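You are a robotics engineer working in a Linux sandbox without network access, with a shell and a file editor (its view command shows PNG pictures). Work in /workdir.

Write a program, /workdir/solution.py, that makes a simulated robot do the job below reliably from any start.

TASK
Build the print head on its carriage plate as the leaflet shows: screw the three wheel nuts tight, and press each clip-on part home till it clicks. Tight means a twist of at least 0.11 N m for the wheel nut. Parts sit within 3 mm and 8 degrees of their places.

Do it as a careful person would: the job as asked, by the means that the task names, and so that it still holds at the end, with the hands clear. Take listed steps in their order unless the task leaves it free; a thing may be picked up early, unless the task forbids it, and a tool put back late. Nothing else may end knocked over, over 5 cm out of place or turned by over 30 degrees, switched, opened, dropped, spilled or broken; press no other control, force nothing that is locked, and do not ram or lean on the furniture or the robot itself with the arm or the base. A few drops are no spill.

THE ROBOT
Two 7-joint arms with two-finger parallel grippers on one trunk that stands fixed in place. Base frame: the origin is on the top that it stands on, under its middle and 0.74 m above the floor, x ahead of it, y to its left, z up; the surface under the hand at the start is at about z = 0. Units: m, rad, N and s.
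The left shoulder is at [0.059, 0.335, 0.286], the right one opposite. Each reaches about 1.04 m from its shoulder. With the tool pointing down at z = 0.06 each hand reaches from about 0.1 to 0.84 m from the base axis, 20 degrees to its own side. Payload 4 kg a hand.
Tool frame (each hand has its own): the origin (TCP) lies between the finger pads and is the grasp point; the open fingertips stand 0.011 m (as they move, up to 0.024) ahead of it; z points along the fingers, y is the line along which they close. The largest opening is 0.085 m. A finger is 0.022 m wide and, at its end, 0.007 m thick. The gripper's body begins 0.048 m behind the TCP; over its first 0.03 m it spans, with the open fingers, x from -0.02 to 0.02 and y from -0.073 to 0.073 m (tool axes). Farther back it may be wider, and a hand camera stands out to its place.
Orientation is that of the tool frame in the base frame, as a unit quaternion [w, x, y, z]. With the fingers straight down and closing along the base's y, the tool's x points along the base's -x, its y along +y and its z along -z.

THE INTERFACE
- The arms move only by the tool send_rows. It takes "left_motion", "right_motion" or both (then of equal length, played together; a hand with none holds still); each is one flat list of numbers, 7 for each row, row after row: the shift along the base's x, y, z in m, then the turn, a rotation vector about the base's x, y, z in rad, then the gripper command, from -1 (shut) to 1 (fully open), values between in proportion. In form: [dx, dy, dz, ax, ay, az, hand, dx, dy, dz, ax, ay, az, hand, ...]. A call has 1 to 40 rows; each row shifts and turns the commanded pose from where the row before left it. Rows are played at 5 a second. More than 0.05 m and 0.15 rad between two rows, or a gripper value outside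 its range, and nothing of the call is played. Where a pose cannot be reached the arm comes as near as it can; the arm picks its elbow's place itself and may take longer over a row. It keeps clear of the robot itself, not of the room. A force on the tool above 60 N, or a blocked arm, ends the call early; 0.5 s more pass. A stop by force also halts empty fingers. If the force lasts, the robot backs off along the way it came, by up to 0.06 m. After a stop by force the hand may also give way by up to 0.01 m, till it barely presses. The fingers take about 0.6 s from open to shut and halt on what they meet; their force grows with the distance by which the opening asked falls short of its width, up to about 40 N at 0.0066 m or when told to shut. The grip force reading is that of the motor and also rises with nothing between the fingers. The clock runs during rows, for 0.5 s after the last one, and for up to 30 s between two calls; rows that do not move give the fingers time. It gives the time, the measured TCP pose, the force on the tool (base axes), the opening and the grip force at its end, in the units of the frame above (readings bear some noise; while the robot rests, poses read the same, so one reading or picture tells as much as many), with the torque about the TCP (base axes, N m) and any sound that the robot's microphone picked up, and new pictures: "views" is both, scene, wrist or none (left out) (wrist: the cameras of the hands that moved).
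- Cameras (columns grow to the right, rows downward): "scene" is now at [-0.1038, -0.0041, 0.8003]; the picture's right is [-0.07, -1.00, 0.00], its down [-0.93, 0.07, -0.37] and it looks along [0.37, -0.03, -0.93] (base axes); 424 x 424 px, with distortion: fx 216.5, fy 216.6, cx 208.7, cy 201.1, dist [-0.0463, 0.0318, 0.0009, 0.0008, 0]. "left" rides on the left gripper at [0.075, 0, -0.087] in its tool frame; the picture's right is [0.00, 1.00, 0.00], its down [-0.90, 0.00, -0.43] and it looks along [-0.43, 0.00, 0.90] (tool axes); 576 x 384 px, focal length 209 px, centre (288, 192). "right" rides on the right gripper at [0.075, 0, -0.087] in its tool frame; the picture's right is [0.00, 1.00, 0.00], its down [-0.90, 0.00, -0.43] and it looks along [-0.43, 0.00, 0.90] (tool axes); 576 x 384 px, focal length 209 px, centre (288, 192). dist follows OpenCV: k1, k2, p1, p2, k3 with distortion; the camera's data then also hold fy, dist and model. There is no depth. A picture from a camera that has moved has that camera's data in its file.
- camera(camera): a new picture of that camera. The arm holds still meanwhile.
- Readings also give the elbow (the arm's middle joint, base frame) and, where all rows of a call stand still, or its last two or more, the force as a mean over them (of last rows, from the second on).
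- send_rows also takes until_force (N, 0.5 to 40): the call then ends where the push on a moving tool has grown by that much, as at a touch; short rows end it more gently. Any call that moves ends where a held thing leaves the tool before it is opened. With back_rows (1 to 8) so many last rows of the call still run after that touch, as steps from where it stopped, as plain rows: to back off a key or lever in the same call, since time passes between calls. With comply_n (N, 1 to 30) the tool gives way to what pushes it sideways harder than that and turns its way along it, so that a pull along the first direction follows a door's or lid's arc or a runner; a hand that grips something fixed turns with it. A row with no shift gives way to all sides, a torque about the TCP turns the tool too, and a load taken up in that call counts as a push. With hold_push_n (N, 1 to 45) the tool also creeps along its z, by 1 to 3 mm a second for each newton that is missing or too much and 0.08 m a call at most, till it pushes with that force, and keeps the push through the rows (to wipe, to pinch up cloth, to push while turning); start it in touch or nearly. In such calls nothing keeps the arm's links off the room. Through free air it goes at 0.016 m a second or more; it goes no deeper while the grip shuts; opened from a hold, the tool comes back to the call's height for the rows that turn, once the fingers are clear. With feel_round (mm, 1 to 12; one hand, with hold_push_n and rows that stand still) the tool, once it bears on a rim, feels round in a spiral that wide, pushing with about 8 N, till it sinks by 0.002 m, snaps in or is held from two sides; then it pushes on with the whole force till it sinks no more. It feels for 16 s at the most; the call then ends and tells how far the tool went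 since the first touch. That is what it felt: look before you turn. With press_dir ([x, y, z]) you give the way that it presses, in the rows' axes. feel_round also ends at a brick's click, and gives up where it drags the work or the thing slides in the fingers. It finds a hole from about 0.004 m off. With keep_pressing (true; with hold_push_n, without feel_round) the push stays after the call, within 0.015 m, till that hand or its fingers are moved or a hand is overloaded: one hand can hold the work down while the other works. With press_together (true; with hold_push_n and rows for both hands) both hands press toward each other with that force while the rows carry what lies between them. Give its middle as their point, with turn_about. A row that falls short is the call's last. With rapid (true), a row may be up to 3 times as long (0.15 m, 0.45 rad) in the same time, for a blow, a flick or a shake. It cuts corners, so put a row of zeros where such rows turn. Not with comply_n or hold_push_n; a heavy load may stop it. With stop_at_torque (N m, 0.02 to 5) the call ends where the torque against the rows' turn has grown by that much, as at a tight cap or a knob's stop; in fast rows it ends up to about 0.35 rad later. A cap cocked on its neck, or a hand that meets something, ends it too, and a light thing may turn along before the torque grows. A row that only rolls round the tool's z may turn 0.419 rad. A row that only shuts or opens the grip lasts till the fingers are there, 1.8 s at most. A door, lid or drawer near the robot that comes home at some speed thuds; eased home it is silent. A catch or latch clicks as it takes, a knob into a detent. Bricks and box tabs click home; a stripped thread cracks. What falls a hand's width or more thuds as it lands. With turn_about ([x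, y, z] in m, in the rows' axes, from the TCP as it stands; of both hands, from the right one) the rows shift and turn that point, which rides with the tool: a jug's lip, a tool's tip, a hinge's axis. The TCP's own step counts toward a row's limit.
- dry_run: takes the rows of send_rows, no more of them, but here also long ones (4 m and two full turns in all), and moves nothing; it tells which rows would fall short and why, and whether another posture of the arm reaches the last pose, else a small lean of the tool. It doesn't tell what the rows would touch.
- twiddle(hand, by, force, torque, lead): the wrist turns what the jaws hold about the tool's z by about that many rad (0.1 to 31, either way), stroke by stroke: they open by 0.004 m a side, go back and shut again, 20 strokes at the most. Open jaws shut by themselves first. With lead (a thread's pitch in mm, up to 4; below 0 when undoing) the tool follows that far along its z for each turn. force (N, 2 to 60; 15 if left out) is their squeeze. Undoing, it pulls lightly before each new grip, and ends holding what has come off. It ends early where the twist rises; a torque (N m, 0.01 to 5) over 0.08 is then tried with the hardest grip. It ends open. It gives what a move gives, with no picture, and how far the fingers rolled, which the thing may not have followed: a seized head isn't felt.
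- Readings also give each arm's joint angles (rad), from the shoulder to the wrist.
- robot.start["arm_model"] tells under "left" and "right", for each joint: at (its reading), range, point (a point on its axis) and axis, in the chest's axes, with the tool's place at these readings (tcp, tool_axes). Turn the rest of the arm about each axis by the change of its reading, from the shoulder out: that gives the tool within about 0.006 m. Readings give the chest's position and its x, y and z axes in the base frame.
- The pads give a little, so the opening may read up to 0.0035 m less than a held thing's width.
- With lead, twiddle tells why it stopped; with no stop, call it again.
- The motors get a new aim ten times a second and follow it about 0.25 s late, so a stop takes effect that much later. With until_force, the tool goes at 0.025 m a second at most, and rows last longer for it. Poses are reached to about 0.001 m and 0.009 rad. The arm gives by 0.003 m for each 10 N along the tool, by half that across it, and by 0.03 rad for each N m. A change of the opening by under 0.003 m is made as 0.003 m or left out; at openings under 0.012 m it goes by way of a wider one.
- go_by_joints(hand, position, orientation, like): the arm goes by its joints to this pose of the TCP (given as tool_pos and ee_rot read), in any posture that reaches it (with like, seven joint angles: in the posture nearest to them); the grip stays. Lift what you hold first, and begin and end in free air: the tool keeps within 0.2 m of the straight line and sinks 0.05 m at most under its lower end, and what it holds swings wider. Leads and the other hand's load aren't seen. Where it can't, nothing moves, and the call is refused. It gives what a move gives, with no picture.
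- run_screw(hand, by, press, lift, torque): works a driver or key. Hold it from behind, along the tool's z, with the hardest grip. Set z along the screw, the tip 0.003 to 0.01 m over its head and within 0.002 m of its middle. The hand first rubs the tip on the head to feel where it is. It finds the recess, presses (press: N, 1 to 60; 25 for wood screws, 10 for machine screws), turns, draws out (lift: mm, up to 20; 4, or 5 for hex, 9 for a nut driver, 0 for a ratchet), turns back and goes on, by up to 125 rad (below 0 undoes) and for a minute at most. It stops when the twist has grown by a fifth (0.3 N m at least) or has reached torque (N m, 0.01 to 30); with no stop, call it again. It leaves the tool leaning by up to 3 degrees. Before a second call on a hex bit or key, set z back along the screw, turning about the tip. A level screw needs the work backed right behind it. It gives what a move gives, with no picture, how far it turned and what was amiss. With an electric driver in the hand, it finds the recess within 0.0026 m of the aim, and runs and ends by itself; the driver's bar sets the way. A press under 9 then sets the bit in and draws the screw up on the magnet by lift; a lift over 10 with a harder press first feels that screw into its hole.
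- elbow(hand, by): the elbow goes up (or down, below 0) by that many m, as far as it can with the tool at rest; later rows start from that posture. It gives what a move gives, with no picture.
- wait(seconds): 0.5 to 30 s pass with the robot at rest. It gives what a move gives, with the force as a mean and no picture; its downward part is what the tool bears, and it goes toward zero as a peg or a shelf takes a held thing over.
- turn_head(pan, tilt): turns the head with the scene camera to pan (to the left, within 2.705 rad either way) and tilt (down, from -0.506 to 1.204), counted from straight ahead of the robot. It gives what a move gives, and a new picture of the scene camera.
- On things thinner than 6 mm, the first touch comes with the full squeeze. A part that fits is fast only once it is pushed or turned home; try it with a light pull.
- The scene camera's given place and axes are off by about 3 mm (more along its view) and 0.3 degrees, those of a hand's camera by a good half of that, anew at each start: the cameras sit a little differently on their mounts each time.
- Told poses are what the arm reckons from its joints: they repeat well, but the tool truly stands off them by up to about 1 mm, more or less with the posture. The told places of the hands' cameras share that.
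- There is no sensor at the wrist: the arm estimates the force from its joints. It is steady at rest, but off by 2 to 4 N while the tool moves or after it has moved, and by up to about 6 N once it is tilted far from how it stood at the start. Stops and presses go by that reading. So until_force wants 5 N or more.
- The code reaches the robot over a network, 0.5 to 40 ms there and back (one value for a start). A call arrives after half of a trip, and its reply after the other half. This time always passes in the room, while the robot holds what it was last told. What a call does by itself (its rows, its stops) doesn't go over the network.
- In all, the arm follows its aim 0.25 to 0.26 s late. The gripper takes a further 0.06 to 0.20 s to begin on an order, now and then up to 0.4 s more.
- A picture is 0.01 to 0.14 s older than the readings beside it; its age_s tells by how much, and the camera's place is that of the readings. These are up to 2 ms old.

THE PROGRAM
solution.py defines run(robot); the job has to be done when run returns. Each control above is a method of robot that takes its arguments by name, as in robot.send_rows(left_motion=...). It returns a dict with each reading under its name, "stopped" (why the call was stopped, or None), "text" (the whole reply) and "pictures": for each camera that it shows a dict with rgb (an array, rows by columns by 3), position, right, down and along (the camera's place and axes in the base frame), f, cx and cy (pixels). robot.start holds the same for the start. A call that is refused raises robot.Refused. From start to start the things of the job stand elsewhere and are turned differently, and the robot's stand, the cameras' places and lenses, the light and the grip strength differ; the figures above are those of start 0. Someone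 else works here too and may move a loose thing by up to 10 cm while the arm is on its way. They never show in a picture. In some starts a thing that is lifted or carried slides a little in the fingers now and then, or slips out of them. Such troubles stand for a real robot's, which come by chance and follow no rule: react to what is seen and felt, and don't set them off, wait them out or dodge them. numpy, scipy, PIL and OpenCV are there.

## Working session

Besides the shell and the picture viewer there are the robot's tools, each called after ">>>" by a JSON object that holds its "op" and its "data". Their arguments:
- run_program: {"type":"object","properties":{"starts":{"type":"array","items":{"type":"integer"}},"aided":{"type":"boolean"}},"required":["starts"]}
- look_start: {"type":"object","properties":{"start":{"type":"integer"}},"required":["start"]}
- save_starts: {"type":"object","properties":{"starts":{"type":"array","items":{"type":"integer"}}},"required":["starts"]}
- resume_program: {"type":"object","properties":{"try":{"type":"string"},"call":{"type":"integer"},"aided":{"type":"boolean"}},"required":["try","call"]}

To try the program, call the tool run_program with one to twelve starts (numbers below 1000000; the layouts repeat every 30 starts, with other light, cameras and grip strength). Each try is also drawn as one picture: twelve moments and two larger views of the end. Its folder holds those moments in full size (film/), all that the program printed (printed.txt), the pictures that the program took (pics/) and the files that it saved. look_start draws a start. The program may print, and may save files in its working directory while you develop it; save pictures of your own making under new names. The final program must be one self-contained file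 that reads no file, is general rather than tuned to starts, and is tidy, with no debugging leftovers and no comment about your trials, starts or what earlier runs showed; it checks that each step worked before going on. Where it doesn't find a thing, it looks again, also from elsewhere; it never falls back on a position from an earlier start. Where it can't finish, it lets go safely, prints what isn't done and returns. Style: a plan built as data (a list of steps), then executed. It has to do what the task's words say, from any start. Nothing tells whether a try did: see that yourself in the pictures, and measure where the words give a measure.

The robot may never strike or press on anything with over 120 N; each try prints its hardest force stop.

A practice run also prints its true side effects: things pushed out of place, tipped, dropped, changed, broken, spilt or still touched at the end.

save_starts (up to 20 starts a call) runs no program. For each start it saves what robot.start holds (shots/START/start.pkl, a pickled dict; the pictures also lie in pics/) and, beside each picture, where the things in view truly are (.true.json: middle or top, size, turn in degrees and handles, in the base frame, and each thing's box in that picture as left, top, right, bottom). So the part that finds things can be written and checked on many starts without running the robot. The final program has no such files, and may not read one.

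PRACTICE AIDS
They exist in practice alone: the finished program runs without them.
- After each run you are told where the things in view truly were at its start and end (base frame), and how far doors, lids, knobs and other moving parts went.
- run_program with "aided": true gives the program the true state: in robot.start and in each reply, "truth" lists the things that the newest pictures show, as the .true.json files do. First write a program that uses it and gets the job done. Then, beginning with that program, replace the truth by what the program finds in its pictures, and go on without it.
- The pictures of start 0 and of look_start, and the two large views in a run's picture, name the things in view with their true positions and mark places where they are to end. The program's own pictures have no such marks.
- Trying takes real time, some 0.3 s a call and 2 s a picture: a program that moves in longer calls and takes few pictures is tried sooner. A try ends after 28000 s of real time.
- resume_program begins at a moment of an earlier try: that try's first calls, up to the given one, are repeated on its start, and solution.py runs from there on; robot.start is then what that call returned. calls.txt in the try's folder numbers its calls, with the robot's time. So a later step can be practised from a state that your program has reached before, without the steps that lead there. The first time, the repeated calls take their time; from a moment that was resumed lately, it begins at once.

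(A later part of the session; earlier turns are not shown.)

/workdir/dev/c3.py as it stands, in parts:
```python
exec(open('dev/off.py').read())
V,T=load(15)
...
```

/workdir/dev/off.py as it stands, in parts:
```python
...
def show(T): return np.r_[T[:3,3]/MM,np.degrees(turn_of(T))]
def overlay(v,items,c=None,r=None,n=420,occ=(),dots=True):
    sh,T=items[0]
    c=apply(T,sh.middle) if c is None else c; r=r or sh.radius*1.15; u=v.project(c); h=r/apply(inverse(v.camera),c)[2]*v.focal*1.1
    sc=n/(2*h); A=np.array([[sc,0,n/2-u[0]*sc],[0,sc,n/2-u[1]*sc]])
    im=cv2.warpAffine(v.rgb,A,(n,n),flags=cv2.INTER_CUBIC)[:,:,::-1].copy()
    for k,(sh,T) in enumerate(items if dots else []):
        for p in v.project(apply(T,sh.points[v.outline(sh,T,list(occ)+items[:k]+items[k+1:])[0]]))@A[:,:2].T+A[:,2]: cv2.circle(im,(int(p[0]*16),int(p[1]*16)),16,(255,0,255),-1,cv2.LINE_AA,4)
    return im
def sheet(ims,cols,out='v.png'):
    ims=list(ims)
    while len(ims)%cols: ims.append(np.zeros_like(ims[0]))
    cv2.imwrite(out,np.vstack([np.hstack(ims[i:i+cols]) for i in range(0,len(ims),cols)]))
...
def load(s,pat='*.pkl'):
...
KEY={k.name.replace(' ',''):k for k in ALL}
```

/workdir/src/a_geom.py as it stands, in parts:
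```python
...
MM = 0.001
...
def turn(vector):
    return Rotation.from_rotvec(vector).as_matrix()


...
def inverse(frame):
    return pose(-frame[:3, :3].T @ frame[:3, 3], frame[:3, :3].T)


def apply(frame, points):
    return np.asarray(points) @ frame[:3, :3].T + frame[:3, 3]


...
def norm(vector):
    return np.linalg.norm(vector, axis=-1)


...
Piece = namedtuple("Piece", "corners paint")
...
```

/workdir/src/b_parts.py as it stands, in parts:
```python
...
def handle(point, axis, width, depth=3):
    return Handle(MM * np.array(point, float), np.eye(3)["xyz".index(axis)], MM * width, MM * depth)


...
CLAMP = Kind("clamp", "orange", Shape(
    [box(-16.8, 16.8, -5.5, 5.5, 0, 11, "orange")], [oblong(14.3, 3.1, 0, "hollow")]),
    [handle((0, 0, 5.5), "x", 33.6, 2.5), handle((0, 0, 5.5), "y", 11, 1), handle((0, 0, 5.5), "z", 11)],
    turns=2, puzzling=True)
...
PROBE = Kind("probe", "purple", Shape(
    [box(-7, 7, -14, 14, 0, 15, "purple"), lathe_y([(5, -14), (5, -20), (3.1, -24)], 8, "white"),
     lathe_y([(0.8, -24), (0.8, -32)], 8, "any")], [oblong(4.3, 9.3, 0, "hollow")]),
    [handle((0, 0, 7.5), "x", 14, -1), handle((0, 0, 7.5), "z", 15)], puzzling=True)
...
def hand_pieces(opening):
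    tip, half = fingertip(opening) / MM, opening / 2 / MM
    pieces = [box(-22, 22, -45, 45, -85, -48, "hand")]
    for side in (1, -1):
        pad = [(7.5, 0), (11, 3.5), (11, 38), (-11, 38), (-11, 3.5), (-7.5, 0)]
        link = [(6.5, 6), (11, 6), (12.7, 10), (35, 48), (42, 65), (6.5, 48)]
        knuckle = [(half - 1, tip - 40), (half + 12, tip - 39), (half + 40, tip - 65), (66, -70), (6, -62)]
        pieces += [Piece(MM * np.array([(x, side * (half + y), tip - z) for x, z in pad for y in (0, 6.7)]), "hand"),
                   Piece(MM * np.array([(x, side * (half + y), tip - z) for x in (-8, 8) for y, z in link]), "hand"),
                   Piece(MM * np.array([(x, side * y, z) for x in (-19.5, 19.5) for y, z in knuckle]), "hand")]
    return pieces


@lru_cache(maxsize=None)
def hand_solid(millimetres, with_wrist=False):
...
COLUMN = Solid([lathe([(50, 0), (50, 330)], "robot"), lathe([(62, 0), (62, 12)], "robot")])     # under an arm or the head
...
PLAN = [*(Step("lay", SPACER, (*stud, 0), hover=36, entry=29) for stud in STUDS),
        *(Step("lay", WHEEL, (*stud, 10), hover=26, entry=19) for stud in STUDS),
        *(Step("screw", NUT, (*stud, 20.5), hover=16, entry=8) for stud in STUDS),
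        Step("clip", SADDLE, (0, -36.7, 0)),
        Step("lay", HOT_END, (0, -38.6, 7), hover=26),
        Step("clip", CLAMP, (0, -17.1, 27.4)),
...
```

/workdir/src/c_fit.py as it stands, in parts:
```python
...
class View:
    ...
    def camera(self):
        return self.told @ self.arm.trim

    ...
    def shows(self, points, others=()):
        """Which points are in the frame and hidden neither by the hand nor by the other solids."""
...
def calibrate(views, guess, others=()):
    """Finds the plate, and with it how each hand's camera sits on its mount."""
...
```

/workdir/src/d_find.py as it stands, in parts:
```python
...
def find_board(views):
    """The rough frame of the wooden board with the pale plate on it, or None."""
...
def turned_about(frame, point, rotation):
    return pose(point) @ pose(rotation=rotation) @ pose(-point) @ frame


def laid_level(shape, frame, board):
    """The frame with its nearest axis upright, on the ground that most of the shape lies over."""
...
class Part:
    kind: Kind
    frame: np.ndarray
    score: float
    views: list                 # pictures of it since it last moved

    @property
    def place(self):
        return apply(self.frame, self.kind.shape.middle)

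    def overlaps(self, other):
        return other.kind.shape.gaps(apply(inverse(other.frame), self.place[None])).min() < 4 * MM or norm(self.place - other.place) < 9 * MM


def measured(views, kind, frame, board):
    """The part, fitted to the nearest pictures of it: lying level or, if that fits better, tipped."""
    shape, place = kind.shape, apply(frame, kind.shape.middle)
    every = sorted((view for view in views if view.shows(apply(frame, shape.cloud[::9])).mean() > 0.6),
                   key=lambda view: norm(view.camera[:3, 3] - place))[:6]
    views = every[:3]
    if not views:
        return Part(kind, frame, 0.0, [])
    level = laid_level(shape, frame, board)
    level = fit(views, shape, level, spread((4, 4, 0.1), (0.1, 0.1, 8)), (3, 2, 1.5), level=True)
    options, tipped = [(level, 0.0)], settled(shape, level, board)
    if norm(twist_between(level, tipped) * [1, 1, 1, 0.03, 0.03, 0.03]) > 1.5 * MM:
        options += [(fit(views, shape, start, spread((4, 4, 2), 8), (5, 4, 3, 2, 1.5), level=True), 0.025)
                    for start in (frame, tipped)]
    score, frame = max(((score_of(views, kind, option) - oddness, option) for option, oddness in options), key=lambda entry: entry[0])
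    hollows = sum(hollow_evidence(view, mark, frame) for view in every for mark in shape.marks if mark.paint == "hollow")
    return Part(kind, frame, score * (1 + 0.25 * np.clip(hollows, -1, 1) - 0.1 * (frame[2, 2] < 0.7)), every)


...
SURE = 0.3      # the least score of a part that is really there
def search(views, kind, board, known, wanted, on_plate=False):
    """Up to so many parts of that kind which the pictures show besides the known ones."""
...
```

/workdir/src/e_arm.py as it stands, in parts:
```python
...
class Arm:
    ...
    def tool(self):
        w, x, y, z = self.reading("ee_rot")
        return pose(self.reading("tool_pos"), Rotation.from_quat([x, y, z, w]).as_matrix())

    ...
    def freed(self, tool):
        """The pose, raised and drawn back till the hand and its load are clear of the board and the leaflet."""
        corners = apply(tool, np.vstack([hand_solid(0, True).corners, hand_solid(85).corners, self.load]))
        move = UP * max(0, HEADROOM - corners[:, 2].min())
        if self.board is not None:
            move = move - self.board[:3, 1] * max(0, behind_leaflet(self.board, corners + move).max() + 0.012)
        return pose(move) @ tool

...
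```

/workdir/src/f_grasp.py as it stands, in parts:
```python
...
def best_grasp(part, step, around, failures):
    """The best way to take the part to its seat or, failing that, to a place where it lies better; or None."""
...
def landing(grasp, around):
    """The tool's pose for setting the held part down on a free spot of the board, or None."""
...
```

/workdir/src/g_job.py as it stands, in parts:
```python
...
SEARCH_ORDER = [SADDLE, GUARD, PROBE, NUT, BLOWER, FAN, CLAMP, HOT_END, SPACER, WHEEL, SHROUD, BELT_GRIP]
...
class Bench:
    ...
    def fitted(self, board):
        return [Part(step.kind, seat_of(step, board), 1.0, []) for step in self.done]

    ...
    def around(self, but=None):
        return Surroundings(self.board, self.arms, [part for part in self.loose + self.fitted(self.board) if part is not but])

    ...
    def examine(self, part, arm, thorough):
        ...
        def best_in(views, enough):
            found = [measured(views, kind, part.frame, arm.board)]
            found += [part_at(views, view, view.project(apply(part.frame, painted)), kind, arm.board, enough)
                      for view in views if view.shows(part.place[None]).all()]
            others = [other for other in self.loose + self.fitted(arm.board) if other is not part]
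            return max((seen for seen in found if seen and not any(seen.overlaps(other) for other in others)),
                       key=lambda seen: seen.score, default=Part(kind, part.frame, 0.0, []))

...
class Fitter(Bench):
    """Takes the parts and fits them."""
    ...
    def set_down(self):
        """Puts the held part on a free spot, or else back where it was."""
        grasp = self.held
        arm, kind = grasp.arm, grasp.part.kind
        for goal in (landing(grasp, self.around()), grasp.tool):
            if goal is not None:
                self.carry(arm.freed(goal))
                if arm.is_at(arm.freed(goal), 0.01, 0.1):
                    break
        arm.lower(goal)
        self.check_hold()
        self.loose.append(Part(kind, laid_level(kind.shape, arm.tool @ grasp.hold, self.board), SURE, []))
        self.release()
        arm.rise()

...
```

```bash
cd /workdir && export OPENBLAS_NUM_THREADS=1
cat > dev/p1.py <<'EOF'
exec(open('dev/off.py').read())
def detect(s):
    f=f'dev/parts_{s}.pkl'
    if not os.path.exists(f):
        V,T=load(s); B=calibrate(V,find_board(V)); known=[]
        for k in SEARCH_ORDER: known+=search(V,k,B,known,sum(st.kind is k for st in PLAN))
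        pickle.dump((B,[(p.kind.name,p.frame,p.score) for p in known]),open(f,'wb'))
    B,ps=pickle.load(open(f,'rb')); return B,[Part(KEY[n.replace(' ','')],F,sc,[]) for n,F,sc in ps]
class R: pass
def bench(s):
    r=R(); r.start=pickle.load(open(f'shots/{s%30}/start.pkl','rb')); b=Fitter(r); b.board,b.loose=detect(s)
    for a in b.arms: a.board=b.board; a.aim=a.park
    return b
def desc(g):
    lean=np.degrees(np.arccos(-g.tool[2,2]))*np.sign(-g.tool[2,0]); h=apply(g.hold,g.handle.point)
    return f"{g.arm.side[0]}{'' if g.direct else 'T'}{g.cost:.1f}"+(f"/l{lean:.0f}" if abs(lean)>3 else '')+(f"/s{h[0]/MM:.0f}" if abs(h[0])>1e-3 else '')
if __name__=='__main__':
  for s in map(int,sys.argv[1:]):
    b=bench(s); t0=time.time(); print('==',s,end=' ')
    for step in PLAN:
        print(step.kind.name[:3],end=':')
        for it in range(4):
            plans=[(best_grasp(p,step,b.around(p),[]),p) for p in b.loose if p.kind is step.kind]
            g,p=min(plans,key=lambda x:x[0].cost if x[0] else 99); b.loose.remove(p)
            if not g: print('NONE',p.place,end=''); break
            print(desc(g),end='')
            if g.direct: break
            g.arm.aim=g.arm.freed(g.tool); L=landing(g,b.around())
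            if L is None: print(' NOLAND',end=''); break
            F=laid_level(p.kind.shape,L@g.hold,b.board); b.loose.append(Part(p.kind,F,1,[])); print(f"({p.place[0]:.2f},{p.place[1]:.2f})>({F[0,3]:.2f},{F[1,3]:.2f},fall{((L@g.hold)[2,3]-F[2,3])/MM:.0f})>",end='')
        b.done.append(step); print(end=' ')
    print(f'[{time.time()-t0:.0f}s]')
EOF
(python3 dev/p1.py 0 3 7 10 14 15 > /tmp/o1.txt 2>&1 & python3 dev/p1.py 17 19 23 27 28 29 > /tmp/o2.txt 2>&1; wait); cat /tmp/o1.txt /tmp/o2.txt
```

```text
== 0 spa:l1.2 spa:r5.2 spa:lT12.0/l45/s7(0.08,0.24)>(0.44,0.15,fall7)>lT5.0(0.44,0.15)>(0.44,0.15,fall-0)>lT5.0(0.44,0.15)>(0.44,0.15,fall-0)>lT5.0(0.44,0.15)>(0.44,0.15,fall-0)> whe:l0.8 whe:l1.1 whe:r2.5 nut:l0.4 nut:r0.5 nut:l0.7 sad:l4.1 hot:r1.6 cla:rT6.8/l15(0.23,-0.32)>(0.36,-0.13,fall-0)>r0.5 shr:rT5.3/l-16(0.30,-0.36)>(0.34,-0.15,fall-0)>r0.7 fan:l0.6 gua:r1.5 blo:r5.2/s7 pro:lT5.2(0.39,0.20)>(0.39,0.21,fall-0)>lT5.1(0.40,0.21)>(0.39,0.21,fall-0)>lT5.1(0.40,0.21)>(0.39,0.21,fall-0)>lT5.1(0.40,0.21)>(0.39,0.21,fall-0)> bel:r0.2 bel:r0.5 [8s]
== 3 spa:l1.2 spa:r3.5/s4 spa:lT10.8/l45/s4(0.14,0.25)>(0.42,0.21,fall4)>l0.4 whe:l0.5 whe:l0.7 whe:l0.9 nut:l0.3 nut:l1.2 nut:lT6.6/l30(0.30,0.35)>(0.40,0.17,fall-0)>l0.7 sad:l6.9 hot:l3.1 cla:rT6.3/l15/s4(0.24,-0.30)>(0.38,-0.13,fall-0)>r0.5 shr:rT5.2(0.32,-0.35)>(0.30,-0.15,fall-0)>r0.7 fan:r0.9 gua:rT6.7/l15/s4(0.30,-0.29)>(0.40,-0.15,fall-0)>r0.5 blo:r4.8/s8 pro:lT5.5(0.38,0.34)>(0.41,0.21,fall-0)>lT5.2(0.40,0.21)>(0.41,0.21,fall-0)>lT5.2(0.40,0.21)>(0.41,0.21,fall-0)>lT5.2(0.40,0.21)>(0.41,0.21,fall-0)> bel:r0.4 bel:l3.6 [10s]
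== 7 spa:l1.4 spa:r4.0 spa:lT7.4/l15/s7(0.10,0.16)>(0.42,0.18,fall-0)>l0.5 whe:l0.5 whe:l1.0 whe:l1.6 nut:l0.4 nut:l0.5 nut:lT18.2/l15(0.35,0.39)>(0.40,0.16,fall0)>lT7.2/l38(0.40,0.16)>(0.42,0.18,fall-0)>l0.3 sad:r1.2 hot:l3.2 cla:rT13.3/l30/s7(0.19,-0.28)>(0.28,-0.14,fall-0)>r1.3 shr:r0.6 fan:r0.6 gua:rT6.8/l15/s4(0.30,-0.33)>(0.40,-0.18,fall-0)>r0.8 blo:r2.4/s7 pro:lT6.5/l-30(0.44,0.25)>(0.40,0.17,fall-0)>lT5.4(0.40,0.16)>(0.40,0.17,fall-0)>lT5.3(0.40,0.16)>(0.40,0.17,fall-0)>lT5.3(0.40,0.16)>(0.40,0.17,fall-0)> bel:r0.8 bel:l3.9 [11s]
== 10 spa:r3.5 spa:lT7.2/l15/s7(0.27,0.45)>(0.44,0.27,fall-0)>l0.2 spa:lT9.5/l45/s4(0.13,0.32)>(0.44,0.27,fall-0)>l0.4 whe:l1.0 whe:l1.1 whe:l1.4 nut:l0.3 nut:l0.4 nut:l0.4 sad:r0.7 hot:lT5.8/l15(0.13,-0.01)>(0.40,0.29,fall-0)>l0.4 cla:l2.5 shr:r0.7 fan:r0.7 gua:r0.8 blo:r2.8/s8 pro:NONE [0.47 0.34 0.02] bel:r0.7 bel:l0.9 [9s]
== 14 spa:l1.2 spa:r3.0 spa:lT7.1/l15/s7(0.11,0.10)>(0.38,0.13,fall-0)>l0.4 whe:l0.3 whe:l0.4 whe:l0.6 nut:l0.3 nut:l1.1 nut:lT22.7/s-7(0.51,0.21)>(0.41,0.21,fall0)>lT13.0/l30/s7(0.42,0.21)>(0.42,0.19,fall6)>l0.4 sad:rT6.4/l15/s4(0.13,-0.16)>(0.34,0.12,fall-0)>l0.7 hot:l4.5 cla:NONE [ 0.19 -0.32  0.01] shr:r0.5 fan:r2.3/s8 gua:r1.5 blo:r2.8/s8 pro:lT6.0/l15(0.28,0.20)>(0.38,0.13,fall-0)>lT5.3(0.38,0.13)>(0.38,0.13,fall-0)>lT5.3(0.38,0.13)>(0.38,0.13,fall-0)>lT5.3(0.38,0.13)>(0.38,0.13,fall-0)> bel:r0.4 bel:r0.9 [11s]
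== 15 spa:l1.0 spa:lT7.0/l15/s7(0.10,0.11)>(0.35,0.12,fall-0)>l0.5 spa:lT7.5/l30/s7(0.09,0.06)>(0.35,0.12,fall-0)>l0.5 whe:l0.4 whe:l0.7 whe:rT7.4/l30/s7(0.12,-0.24)>(0.37,-0.28,fall-0)>r0.9 nut:l0.4 nut:l1.2 nut:l1.7/s8 sad:l5.9 hot:rT6.2/l30(0.18,-0.34)>(0.25,0.01,fall-0)>l1.1 cla:rT7.3/l30/s4(0.05,-0.43)>(0.37,-0.28,fall-0)>r1.0 shr:rT6.7/s4(0.44,-0.43)>(0.25,0.02,fall-0)>l0.6 fan:r1.1 gua:rT6.7/l15/s4(0.26,-0.45)>(0.37,-0.28,fall-0)>r0.7 blo:rT6.6/s-7(0.33,-0.46)>(0.35,-0.42,fall-0)>rT6.5/s-7(0.35,-0.42)>(0.35,-0.42,fall-0)>rT6.4/s-7(0.35,-0.42)>(0.35,-0.42,fall-0)>rT6.4/s-7(0.35,-0.42)>(0.35,-0.42,fall-0)> pro:lT5.7(0.32,0.17)>(0.35,0.14,fall-0)>lT5.3(0.35,0.14)>(0.35,0.14,fall-0)>lT5.3(0.35,0.14)>(0.35,0.14,fall-0)>lT5.3(0.35,0.14)>(0.35,0.14,fall-0)> bel:l0.6 bel:rT9.1/l-15/s-7(0.45,-0.05)>(0.37,-0.32,fall-0)>r1.9 [26s]
== 17 spa:r7.2/s-4 spa:lT7.3/l15/s7(0.07,0.13)>(0.37,0.14,fall-0)>l0.3 spa:lT7.5/l30/s7(0.22,0.31)>(0.37,0.14,fall-0)>l0.5 whe:l0.5 whe:l1.1 whe:r2.6 nut:l0.6 nut:l0.7 nut:l0.8 sad:l2.1 hot:rT7.5/l30(0.06,-0.11)>(0.37,-0.20,fall-0)>r1.3 cla:NONE [ 0.09 -0.26  0.01] shr:r1.0 fan:r1.3 gua:l2.7 blo:r3.3/s8 pro:lT5.6(0.33,0.35)>(0.37,0.14,fall-0)>lT5.1(0.37,0.14)>(0.37,0.14,fall-0)>lT5.1(0.37,0.14)>(0.37,0.14,fall-0)>lT5.1(0.37,0.14)>(0.37,0.14,fall-0)> bel:l0.6 bel:r1.2/s4 [11s]
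== 19 spa:r0.9 spa:r2.4 spa:lT6.8/l15/s7(0.26,0.30)>(0.42,0.20,fall-0)>l0.5 whe:l1.1 whe:l1.6 whe:lT7.9/l45/s7(0.14,0.30)>(0.42,0.20,fall-0)>l0.5 nut:l0.4 nut:l0.5 nut:l0.7 sad:r1.8 hot:l6.4 cla:rT7.4/l30/s7(0.18,-0.31)>(0.38,-0.18,fall-0)>r0.5 shr:r0.7 fan:r0.6 gua:r1.7 blo:r3.4/s8 pro:lT5.6/l15(0.30,0.45)>(0.43,0.19,fall-0)>lT5.0(0.42,0.20)>(0.43,0.19,fall-0)>lT5.0(0.42,0.20)>(0.43,0.19,fall-0)>lT5.0(0.42,0.20)>(0.43,0.19,fall-0)> bel:r0.3 bel:l4.0 [9s]
== 23 spa:lT6.8/l15/s7(0.23,0.37)>(0.37,0.27,fall-0)>l0.6 spa:lT12.1/l38/s4(0.21,0.23)>(0.39,0.25,fall6)>lT5.2(0.39,0.25)>(0.37,0.27,fall-0)>lT5.3(0.37,0.27)>(0.37,0.27,fall-0)>lT5.3(0.37,0.27)>(0.37,0.27,fall-0)> spa:lT5.3(0.37,0.27)>(0.37,0.27,fall-0)>lT5.3(0.37,0.27)>(0.37,0.27,fall-0)>lT5.3(0.37,0.27)>(0.37,0.27,fall-0)>lT5.3(0.37,0.27)>(0.37,0.27,fall-0)> whe:lT6.8/l15/s7(0.26,0.43)>(0.33,0.33,fall-0)>l1.2 whe:lT6.8/l15/s7(0.23,0.30)>(0.33,0.33,fall-0)>l1.3 whe:lT6.8/l15/s7(0.27,0.29)>(0.33,0.33,fall-0)>l1.3 nut:l0.4 nut:l0.9 nut:l1.4 sad:r0.7 hot:r1.3 cla:rT9.2/l30(0.21,-0.17)>(0.33,-0.07,fall3)>r1.0 shr:rT5.3/l-20(0.31,-0.26)>(0.31,-0.07,fall-0)>r0.8 fan:r1.2 gua:r1.8 blo:r6.0/s-7 pro:lT6.1/l15(0.31,0.22)>(0.34,0.39,fall-0)>lT5.8(0.35,0.39)>(0.34,0.39,fall-0)>lT5.8(0.35,0.39)>(0.34,0.39,fall-0)>lT5.8(0.35,0.39)>(0.34,0.39,fall-0)> bel:r1.0 bel:l3.0/s8 [16s]
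== 27 spa:l1.0 spa:lT8.4/l30/s4(0.22,0.31)>(0.42,0.20,fall-0)>l0.4 spa:lT11.3/l38/s4(0.19,0.27)>(0.42,0.20,fall6)>l0.4 whe:l1.0 whe:r6.4 whe:lT7.3/l30/s7(0.12,0.24)>(0.42,0.20,fall-0)>l0.4 nut:l0.4 nut:l0.4 nut:lT7.0/l15/s4(0.29,0.40)>(0.42,0.20,fall-0)>l0.3 sad:r2.6 hot:r1.0 cla:l5.4/s-4 shr:r0.7 fan:r1.1 gua:r1.6 blo:r2.1/s8 pro:lT5.8/l15(0.32,0.30)>(0.43,0.20,fall-0)>lT5.2(0.42,0.20)>(0.43,0.20,fall-0)>lT5.2(0.42,0.20)>(0.43,0.20,fall-0)>lT5.2(0.42,0.20)>(0.43,0.20,fall-0)> bel:r0.4 bel:r3.5 [17s]
== 28 spa:r1.7 spa:r2.1 spa:r8.5/s8 whe:l0.6 whe:l1.3 whe:r5.7/s4 nut:l0.6 nut:l1.2 nut:r2.6 sad:rT10.1/l30/s7(0.09,-0.19)>(0.37,-0.27,fall-0)>r1.4 hot:rT10.1/l30/s7(0.15,-0.26)>(0.37,-0.27,fall-0)>r1.2 cla:rT8.0/l30/s4(0.19,-0.38)>(0.37,-0.27,fall-0)>r0.9 shr:r0.7 fan:rT7.5/l45/s4(0.24,-0.38)>(0.37,-0.25,fall-0)>r0.9 gua:rT7.0/l15/s7(0.30,-0.34)>(0.35,-0.25,fall-0)>r1.1 blo:rT7.0/l15/s7(0.27,-0.27)>(0.35,-0.25,fall-0)>r2.7/s7 pro:lT5.9/l15(0.29,0.28)>(0.34,0.11,fall-0)>lT5.3(0.35,0.11)>(0.34,0.11,fall-0)>lT5.2(0.35,0.11)>(0.34,0.11,fall-0)>lT5.2(0.35,0.11)>(0.34,0.11,fall-0)> bel:r0.4 bel:r0.9 [13s]
== 29 spa:r0.9 spa:r3.9/s-8 spa:lT12.9/l45/s4(0.13,0.26)>(0.42,0.17,fall6)>l0.4 whe:l0.4 whe:l0.6 whe:lT6.9/l15/s7(0.08,0.14)>(0.40,0.17,fall-0)>l0.4 nut:lT5.7/l15(0.30,0.30)>(0.40,0.17,fall-0)>l0.3 nut:lT5.7/l15(0.30,0.26)>(0.40,0.17,fall-0)>l0.4 nut:lT7.3/l15/s-7(0.29,0.38)>(0.40,0.17,fall-0)>l0.3 sad:r1.2 hot:rT7.1/l18(0.19,-0.20)>(0.40,-0.24,fall-0)>r1.0 cla:rT8.3/l45/s4(0.13,-0.27)>(0.42,-0.21,fall-0)>r0.7 shr:r0.7 fan:r0.8 gua:r2.3/s4 blo:r3.7/s7 pro:lT5.2(0.44,0.26)>(0.39,0.17,fall-0)>lT5.1(0.40,0.17)>(0.39,0.17,fall-0)>lT5.1(0.40,0.17)>(0.39,0.17,fall-0)>lT5.1(0.40,0.17)>(0.39,0.17,fall-0)> bel:r3.4 bel:l3.4 [16s]
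```

```bash
cd /workdir && export OPENBLAS_NUM_THREADS=1 && ls runs/007_start22/fing* && cat dev/gprof.py | head -30
```

```text
runs/007_start22/fing0.pkl
runs/007_start22/fing12.pkl
runs/007_start22/fing22.pkl
runs/007_start22/fing36.pkl
runs/007_start22/fing60.pkl
runs/007_start22/fing85.pkl
exec(open('/workdir/dev/vis0.py').read())
mounts=pickle.load(open('dev/mounts22.pkl','rb'))
def qpose(r,h):
    q=r[h+'_ee_rot']; return pose(r[h+'_tool_pos'],Rotation.from_quat([q[1],q[2],q[3],q[0]]).as_matrix())
ims=[]
for f,h,o in (('blower_v2','right','left'),('grip_v2','right','left')):
    v=LV(f'runs/007_start22/{f}.pkl',o,mounts[int(o=='left')]); G=qpose(v.d['read'],h); w=v.d['read'][h+'_grip_width']
    e=apply(inverse(G),v.cam[:3,3]); x=np.sign(e[0])*7
    Y,Z=np.meshgrid(np.arange(-70,70,0.2),np.arange(-90,35,0.2))
    im=v.samp(v.proj(apply(G,np.stack([0*Y+x,Y,Z],-1)*MM)),v.rgb)[:,:,::-1]; im=np.clip(255*(im/255.)**0.6,0,255).astype('u1').copy()
    t=fingertip(w)/MM
    for k in range(0,100,10):
        r=int((t-k+90)*5); cv2.line(im,(0,r),(700,r),(0,0,255)); cv2.putText(im,str(k),(2,r),0,0.5,(0,0,255))
    for k in range(0,60,10):
        for s in(1,-1):
            c=int((s*(w/2/MM+k)+70)*5); cv2.line(im,(c,0),(c,625),(0,160,0)); cv2.putText(im,str(k),(c,620),0,0.5,(0,100,0))
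    ims.append(im)
sheet(ims,2,'v.png')
```

```bash
cd /workdir && export OPENBLAS_NUM_THREADS=1 && python3 dev/gprof.py && echo ok
```

```text
ok
```

View /workdir/v.png

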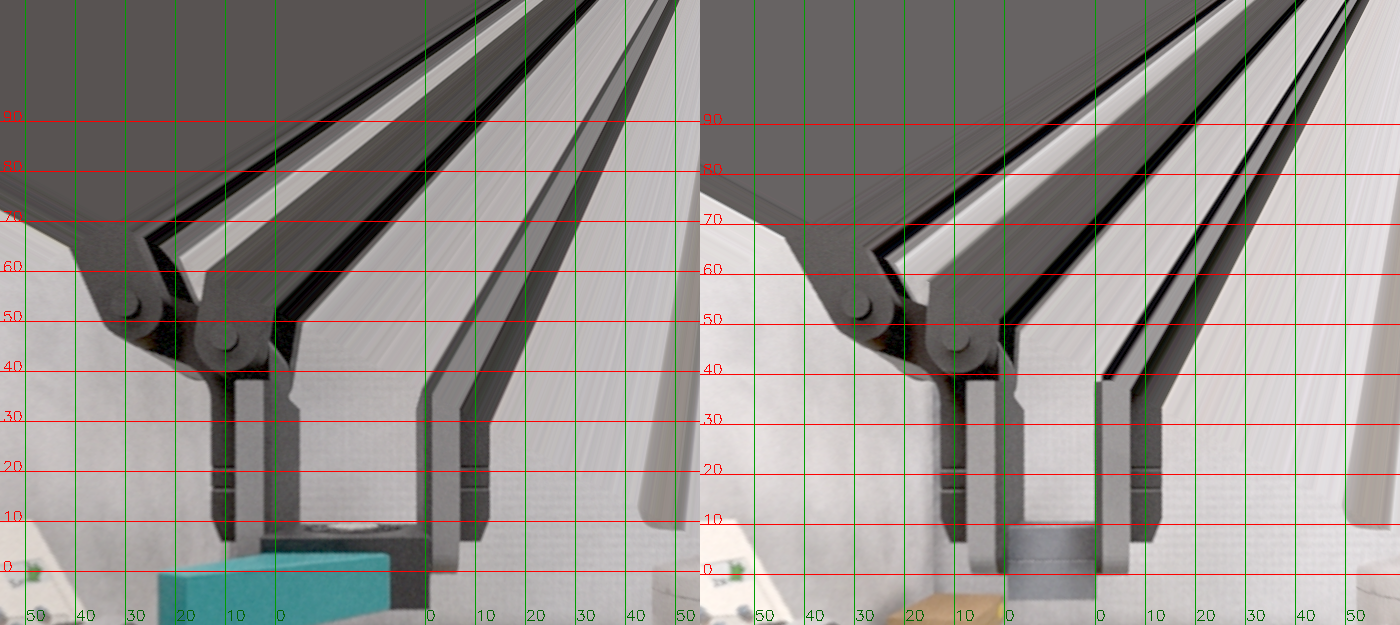

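```bash
cd /workdir && export OPENBLAS_NUM_THREADS=1 && python3 - <<'EOF'
p='src/b_parts.py'; s=open(p).read()
old=s[s.index("    for side in (1, -1):\n        pad ="):s.index("    return pieces\n\n\n@lru_cache")]
new='''    pad = [(7.5, 0), (11, 3.5), (11, 38), (-11, 38), (-11, 3.5), (-7.5, 0)]
    back = [(6.5, 6), (11, 6), (12.7, 10), (12.7, 40), (6.5, 40)]
    heel = [(6.5, 38), (16, 38), (35, 47), (42, 65), (6.5, 48)]
    knuckle = [(half - 1, tip - 40), (half + 12, tip - 39), (half + 40, tip - 65), (66, -70), (6, -62)]
    for side in (1, -1):
        corners = [[(x, half + y, tip - z) for x, z in pad for y in (0, 6.7)],
                   *([(x, half + y, tip - z) for x in (-8, 8) for y, z in link] for link in (back, heel)),
                   [(x, y, z) for x in (-19.5, 19.5) for y, z in knuckle]]
        pieces += [Piece(MM * np.multiply(points, (1, side, 1)), "hand") for points in corners]
'''
s=s.replace(old,new); open(p,'w').write(s)
p='src/d_find.py'; s=open(p).read()
s=s.replace('''    views: list                 # pictures of it since it last moved

''','''
    def __post_init__(self):
        if self.kind.two_sided and self.frame[2, 2] < -0.7:
            self.frame = self.frame @ turned_about(np.eye(4), self.kind.shape.middle, turn([np.pi, 0, 0]))

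''')
s=s.replace("return Part(kind, frame, 0.0, [])","return Part(kind, frame, 0.0)").replace("0.1 * (frame[2, 2] < 0.7)), every)","0.1 * (frame[2, 2] < 0.7)))")
open(p,'w').write(s)
p='src/g_job.py'; s=open(p).read()
s=s.replace(", 1.0, [])",", 1.0)").replace(", 0.0, [])",", 0.0)").replace(", SURE, [])",", SURE)")
open(p,'w').write(s)
p='dev/p1.py'; s=open(p).read()
s=s.replace(",sc,[])",",sc)").replace(",F,1,[])",",F,1)")
open(p,'w').write(s)
EOF
cat > dev/p2.py <<'EOF'
import sys
src=open('dev/p1.py').read().split("if __name__")[0]; exec(src)
ims=[]
for s,k in ((14,CLAMP),(17,CLAMP),(10,PROBE),(7,CLAMP)):
    b=bench(s); V,T=load(s); p=[p for p in b.loose if p.kind is k][0]
    print(s,show(inverse(b.board)@p.frame),p.score,[t for t in T if BYNAME.get(t['name']) is k])
    vs=sorted([v for v in V if v.shows(p.place[None]).all()],key=lambda v:norm(v.camera[:3,3]-p.place))[:2]
    ims+=[overlay(v,[(k.shape,p.frame)],r=0.06,n=380) for v in vs]
sheet(ims,4)
EOF
python3 dev/p2.py
```

```text
14 [ 275.5  -123.73  -13.28    0.07   -0.01  161.38] 0.5363155915025131 [{'name': 'hot end clamp', 'centre': [0.194, -0.322, 0.006], 'size': [0.034, 0.011, 0.011], 'yaw': -107.0, 'tilt': 0, 'foot_top_z': [0.0, 0.011]}]
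17 [ 259.64 -181.07  -13.01   -0.06   -0.07  175.18] 0.6814304848151047 [{'name': 'hot end clamp', 'centre': [0.087, -0.255, 0.006], 'size': [0.034, 0.011, 0.011], 'yaw': -94.0, 'tilt': 0, 'foot_top_z': [0.0, 0.011]}]
10 [-243.31  147.02   -4.49   -0.1    -0.11   99.08] 0.5981186263688489 [{'name': 'bed probe', 'centre': [0.466, 0.34, 0.017], 'size': [0.014, 0.046, 0.015], 'yaw': 8.0, 'tilt': 0, 'foot_top_z': [0.009, 0.024]}]
7 [ 283.81 -130.57  -13.03   -0.02    0.02  146.21] 0.6083125221150827 [{'name': 'hot end clamp', 'centre': [0.187, -0.279, 0.006], 'size': [0.034, 0.011, 0.011], 'yaw': 56.0, 'tilt': 0, 'foot_top_z': [0.0, 0.011]}]
```

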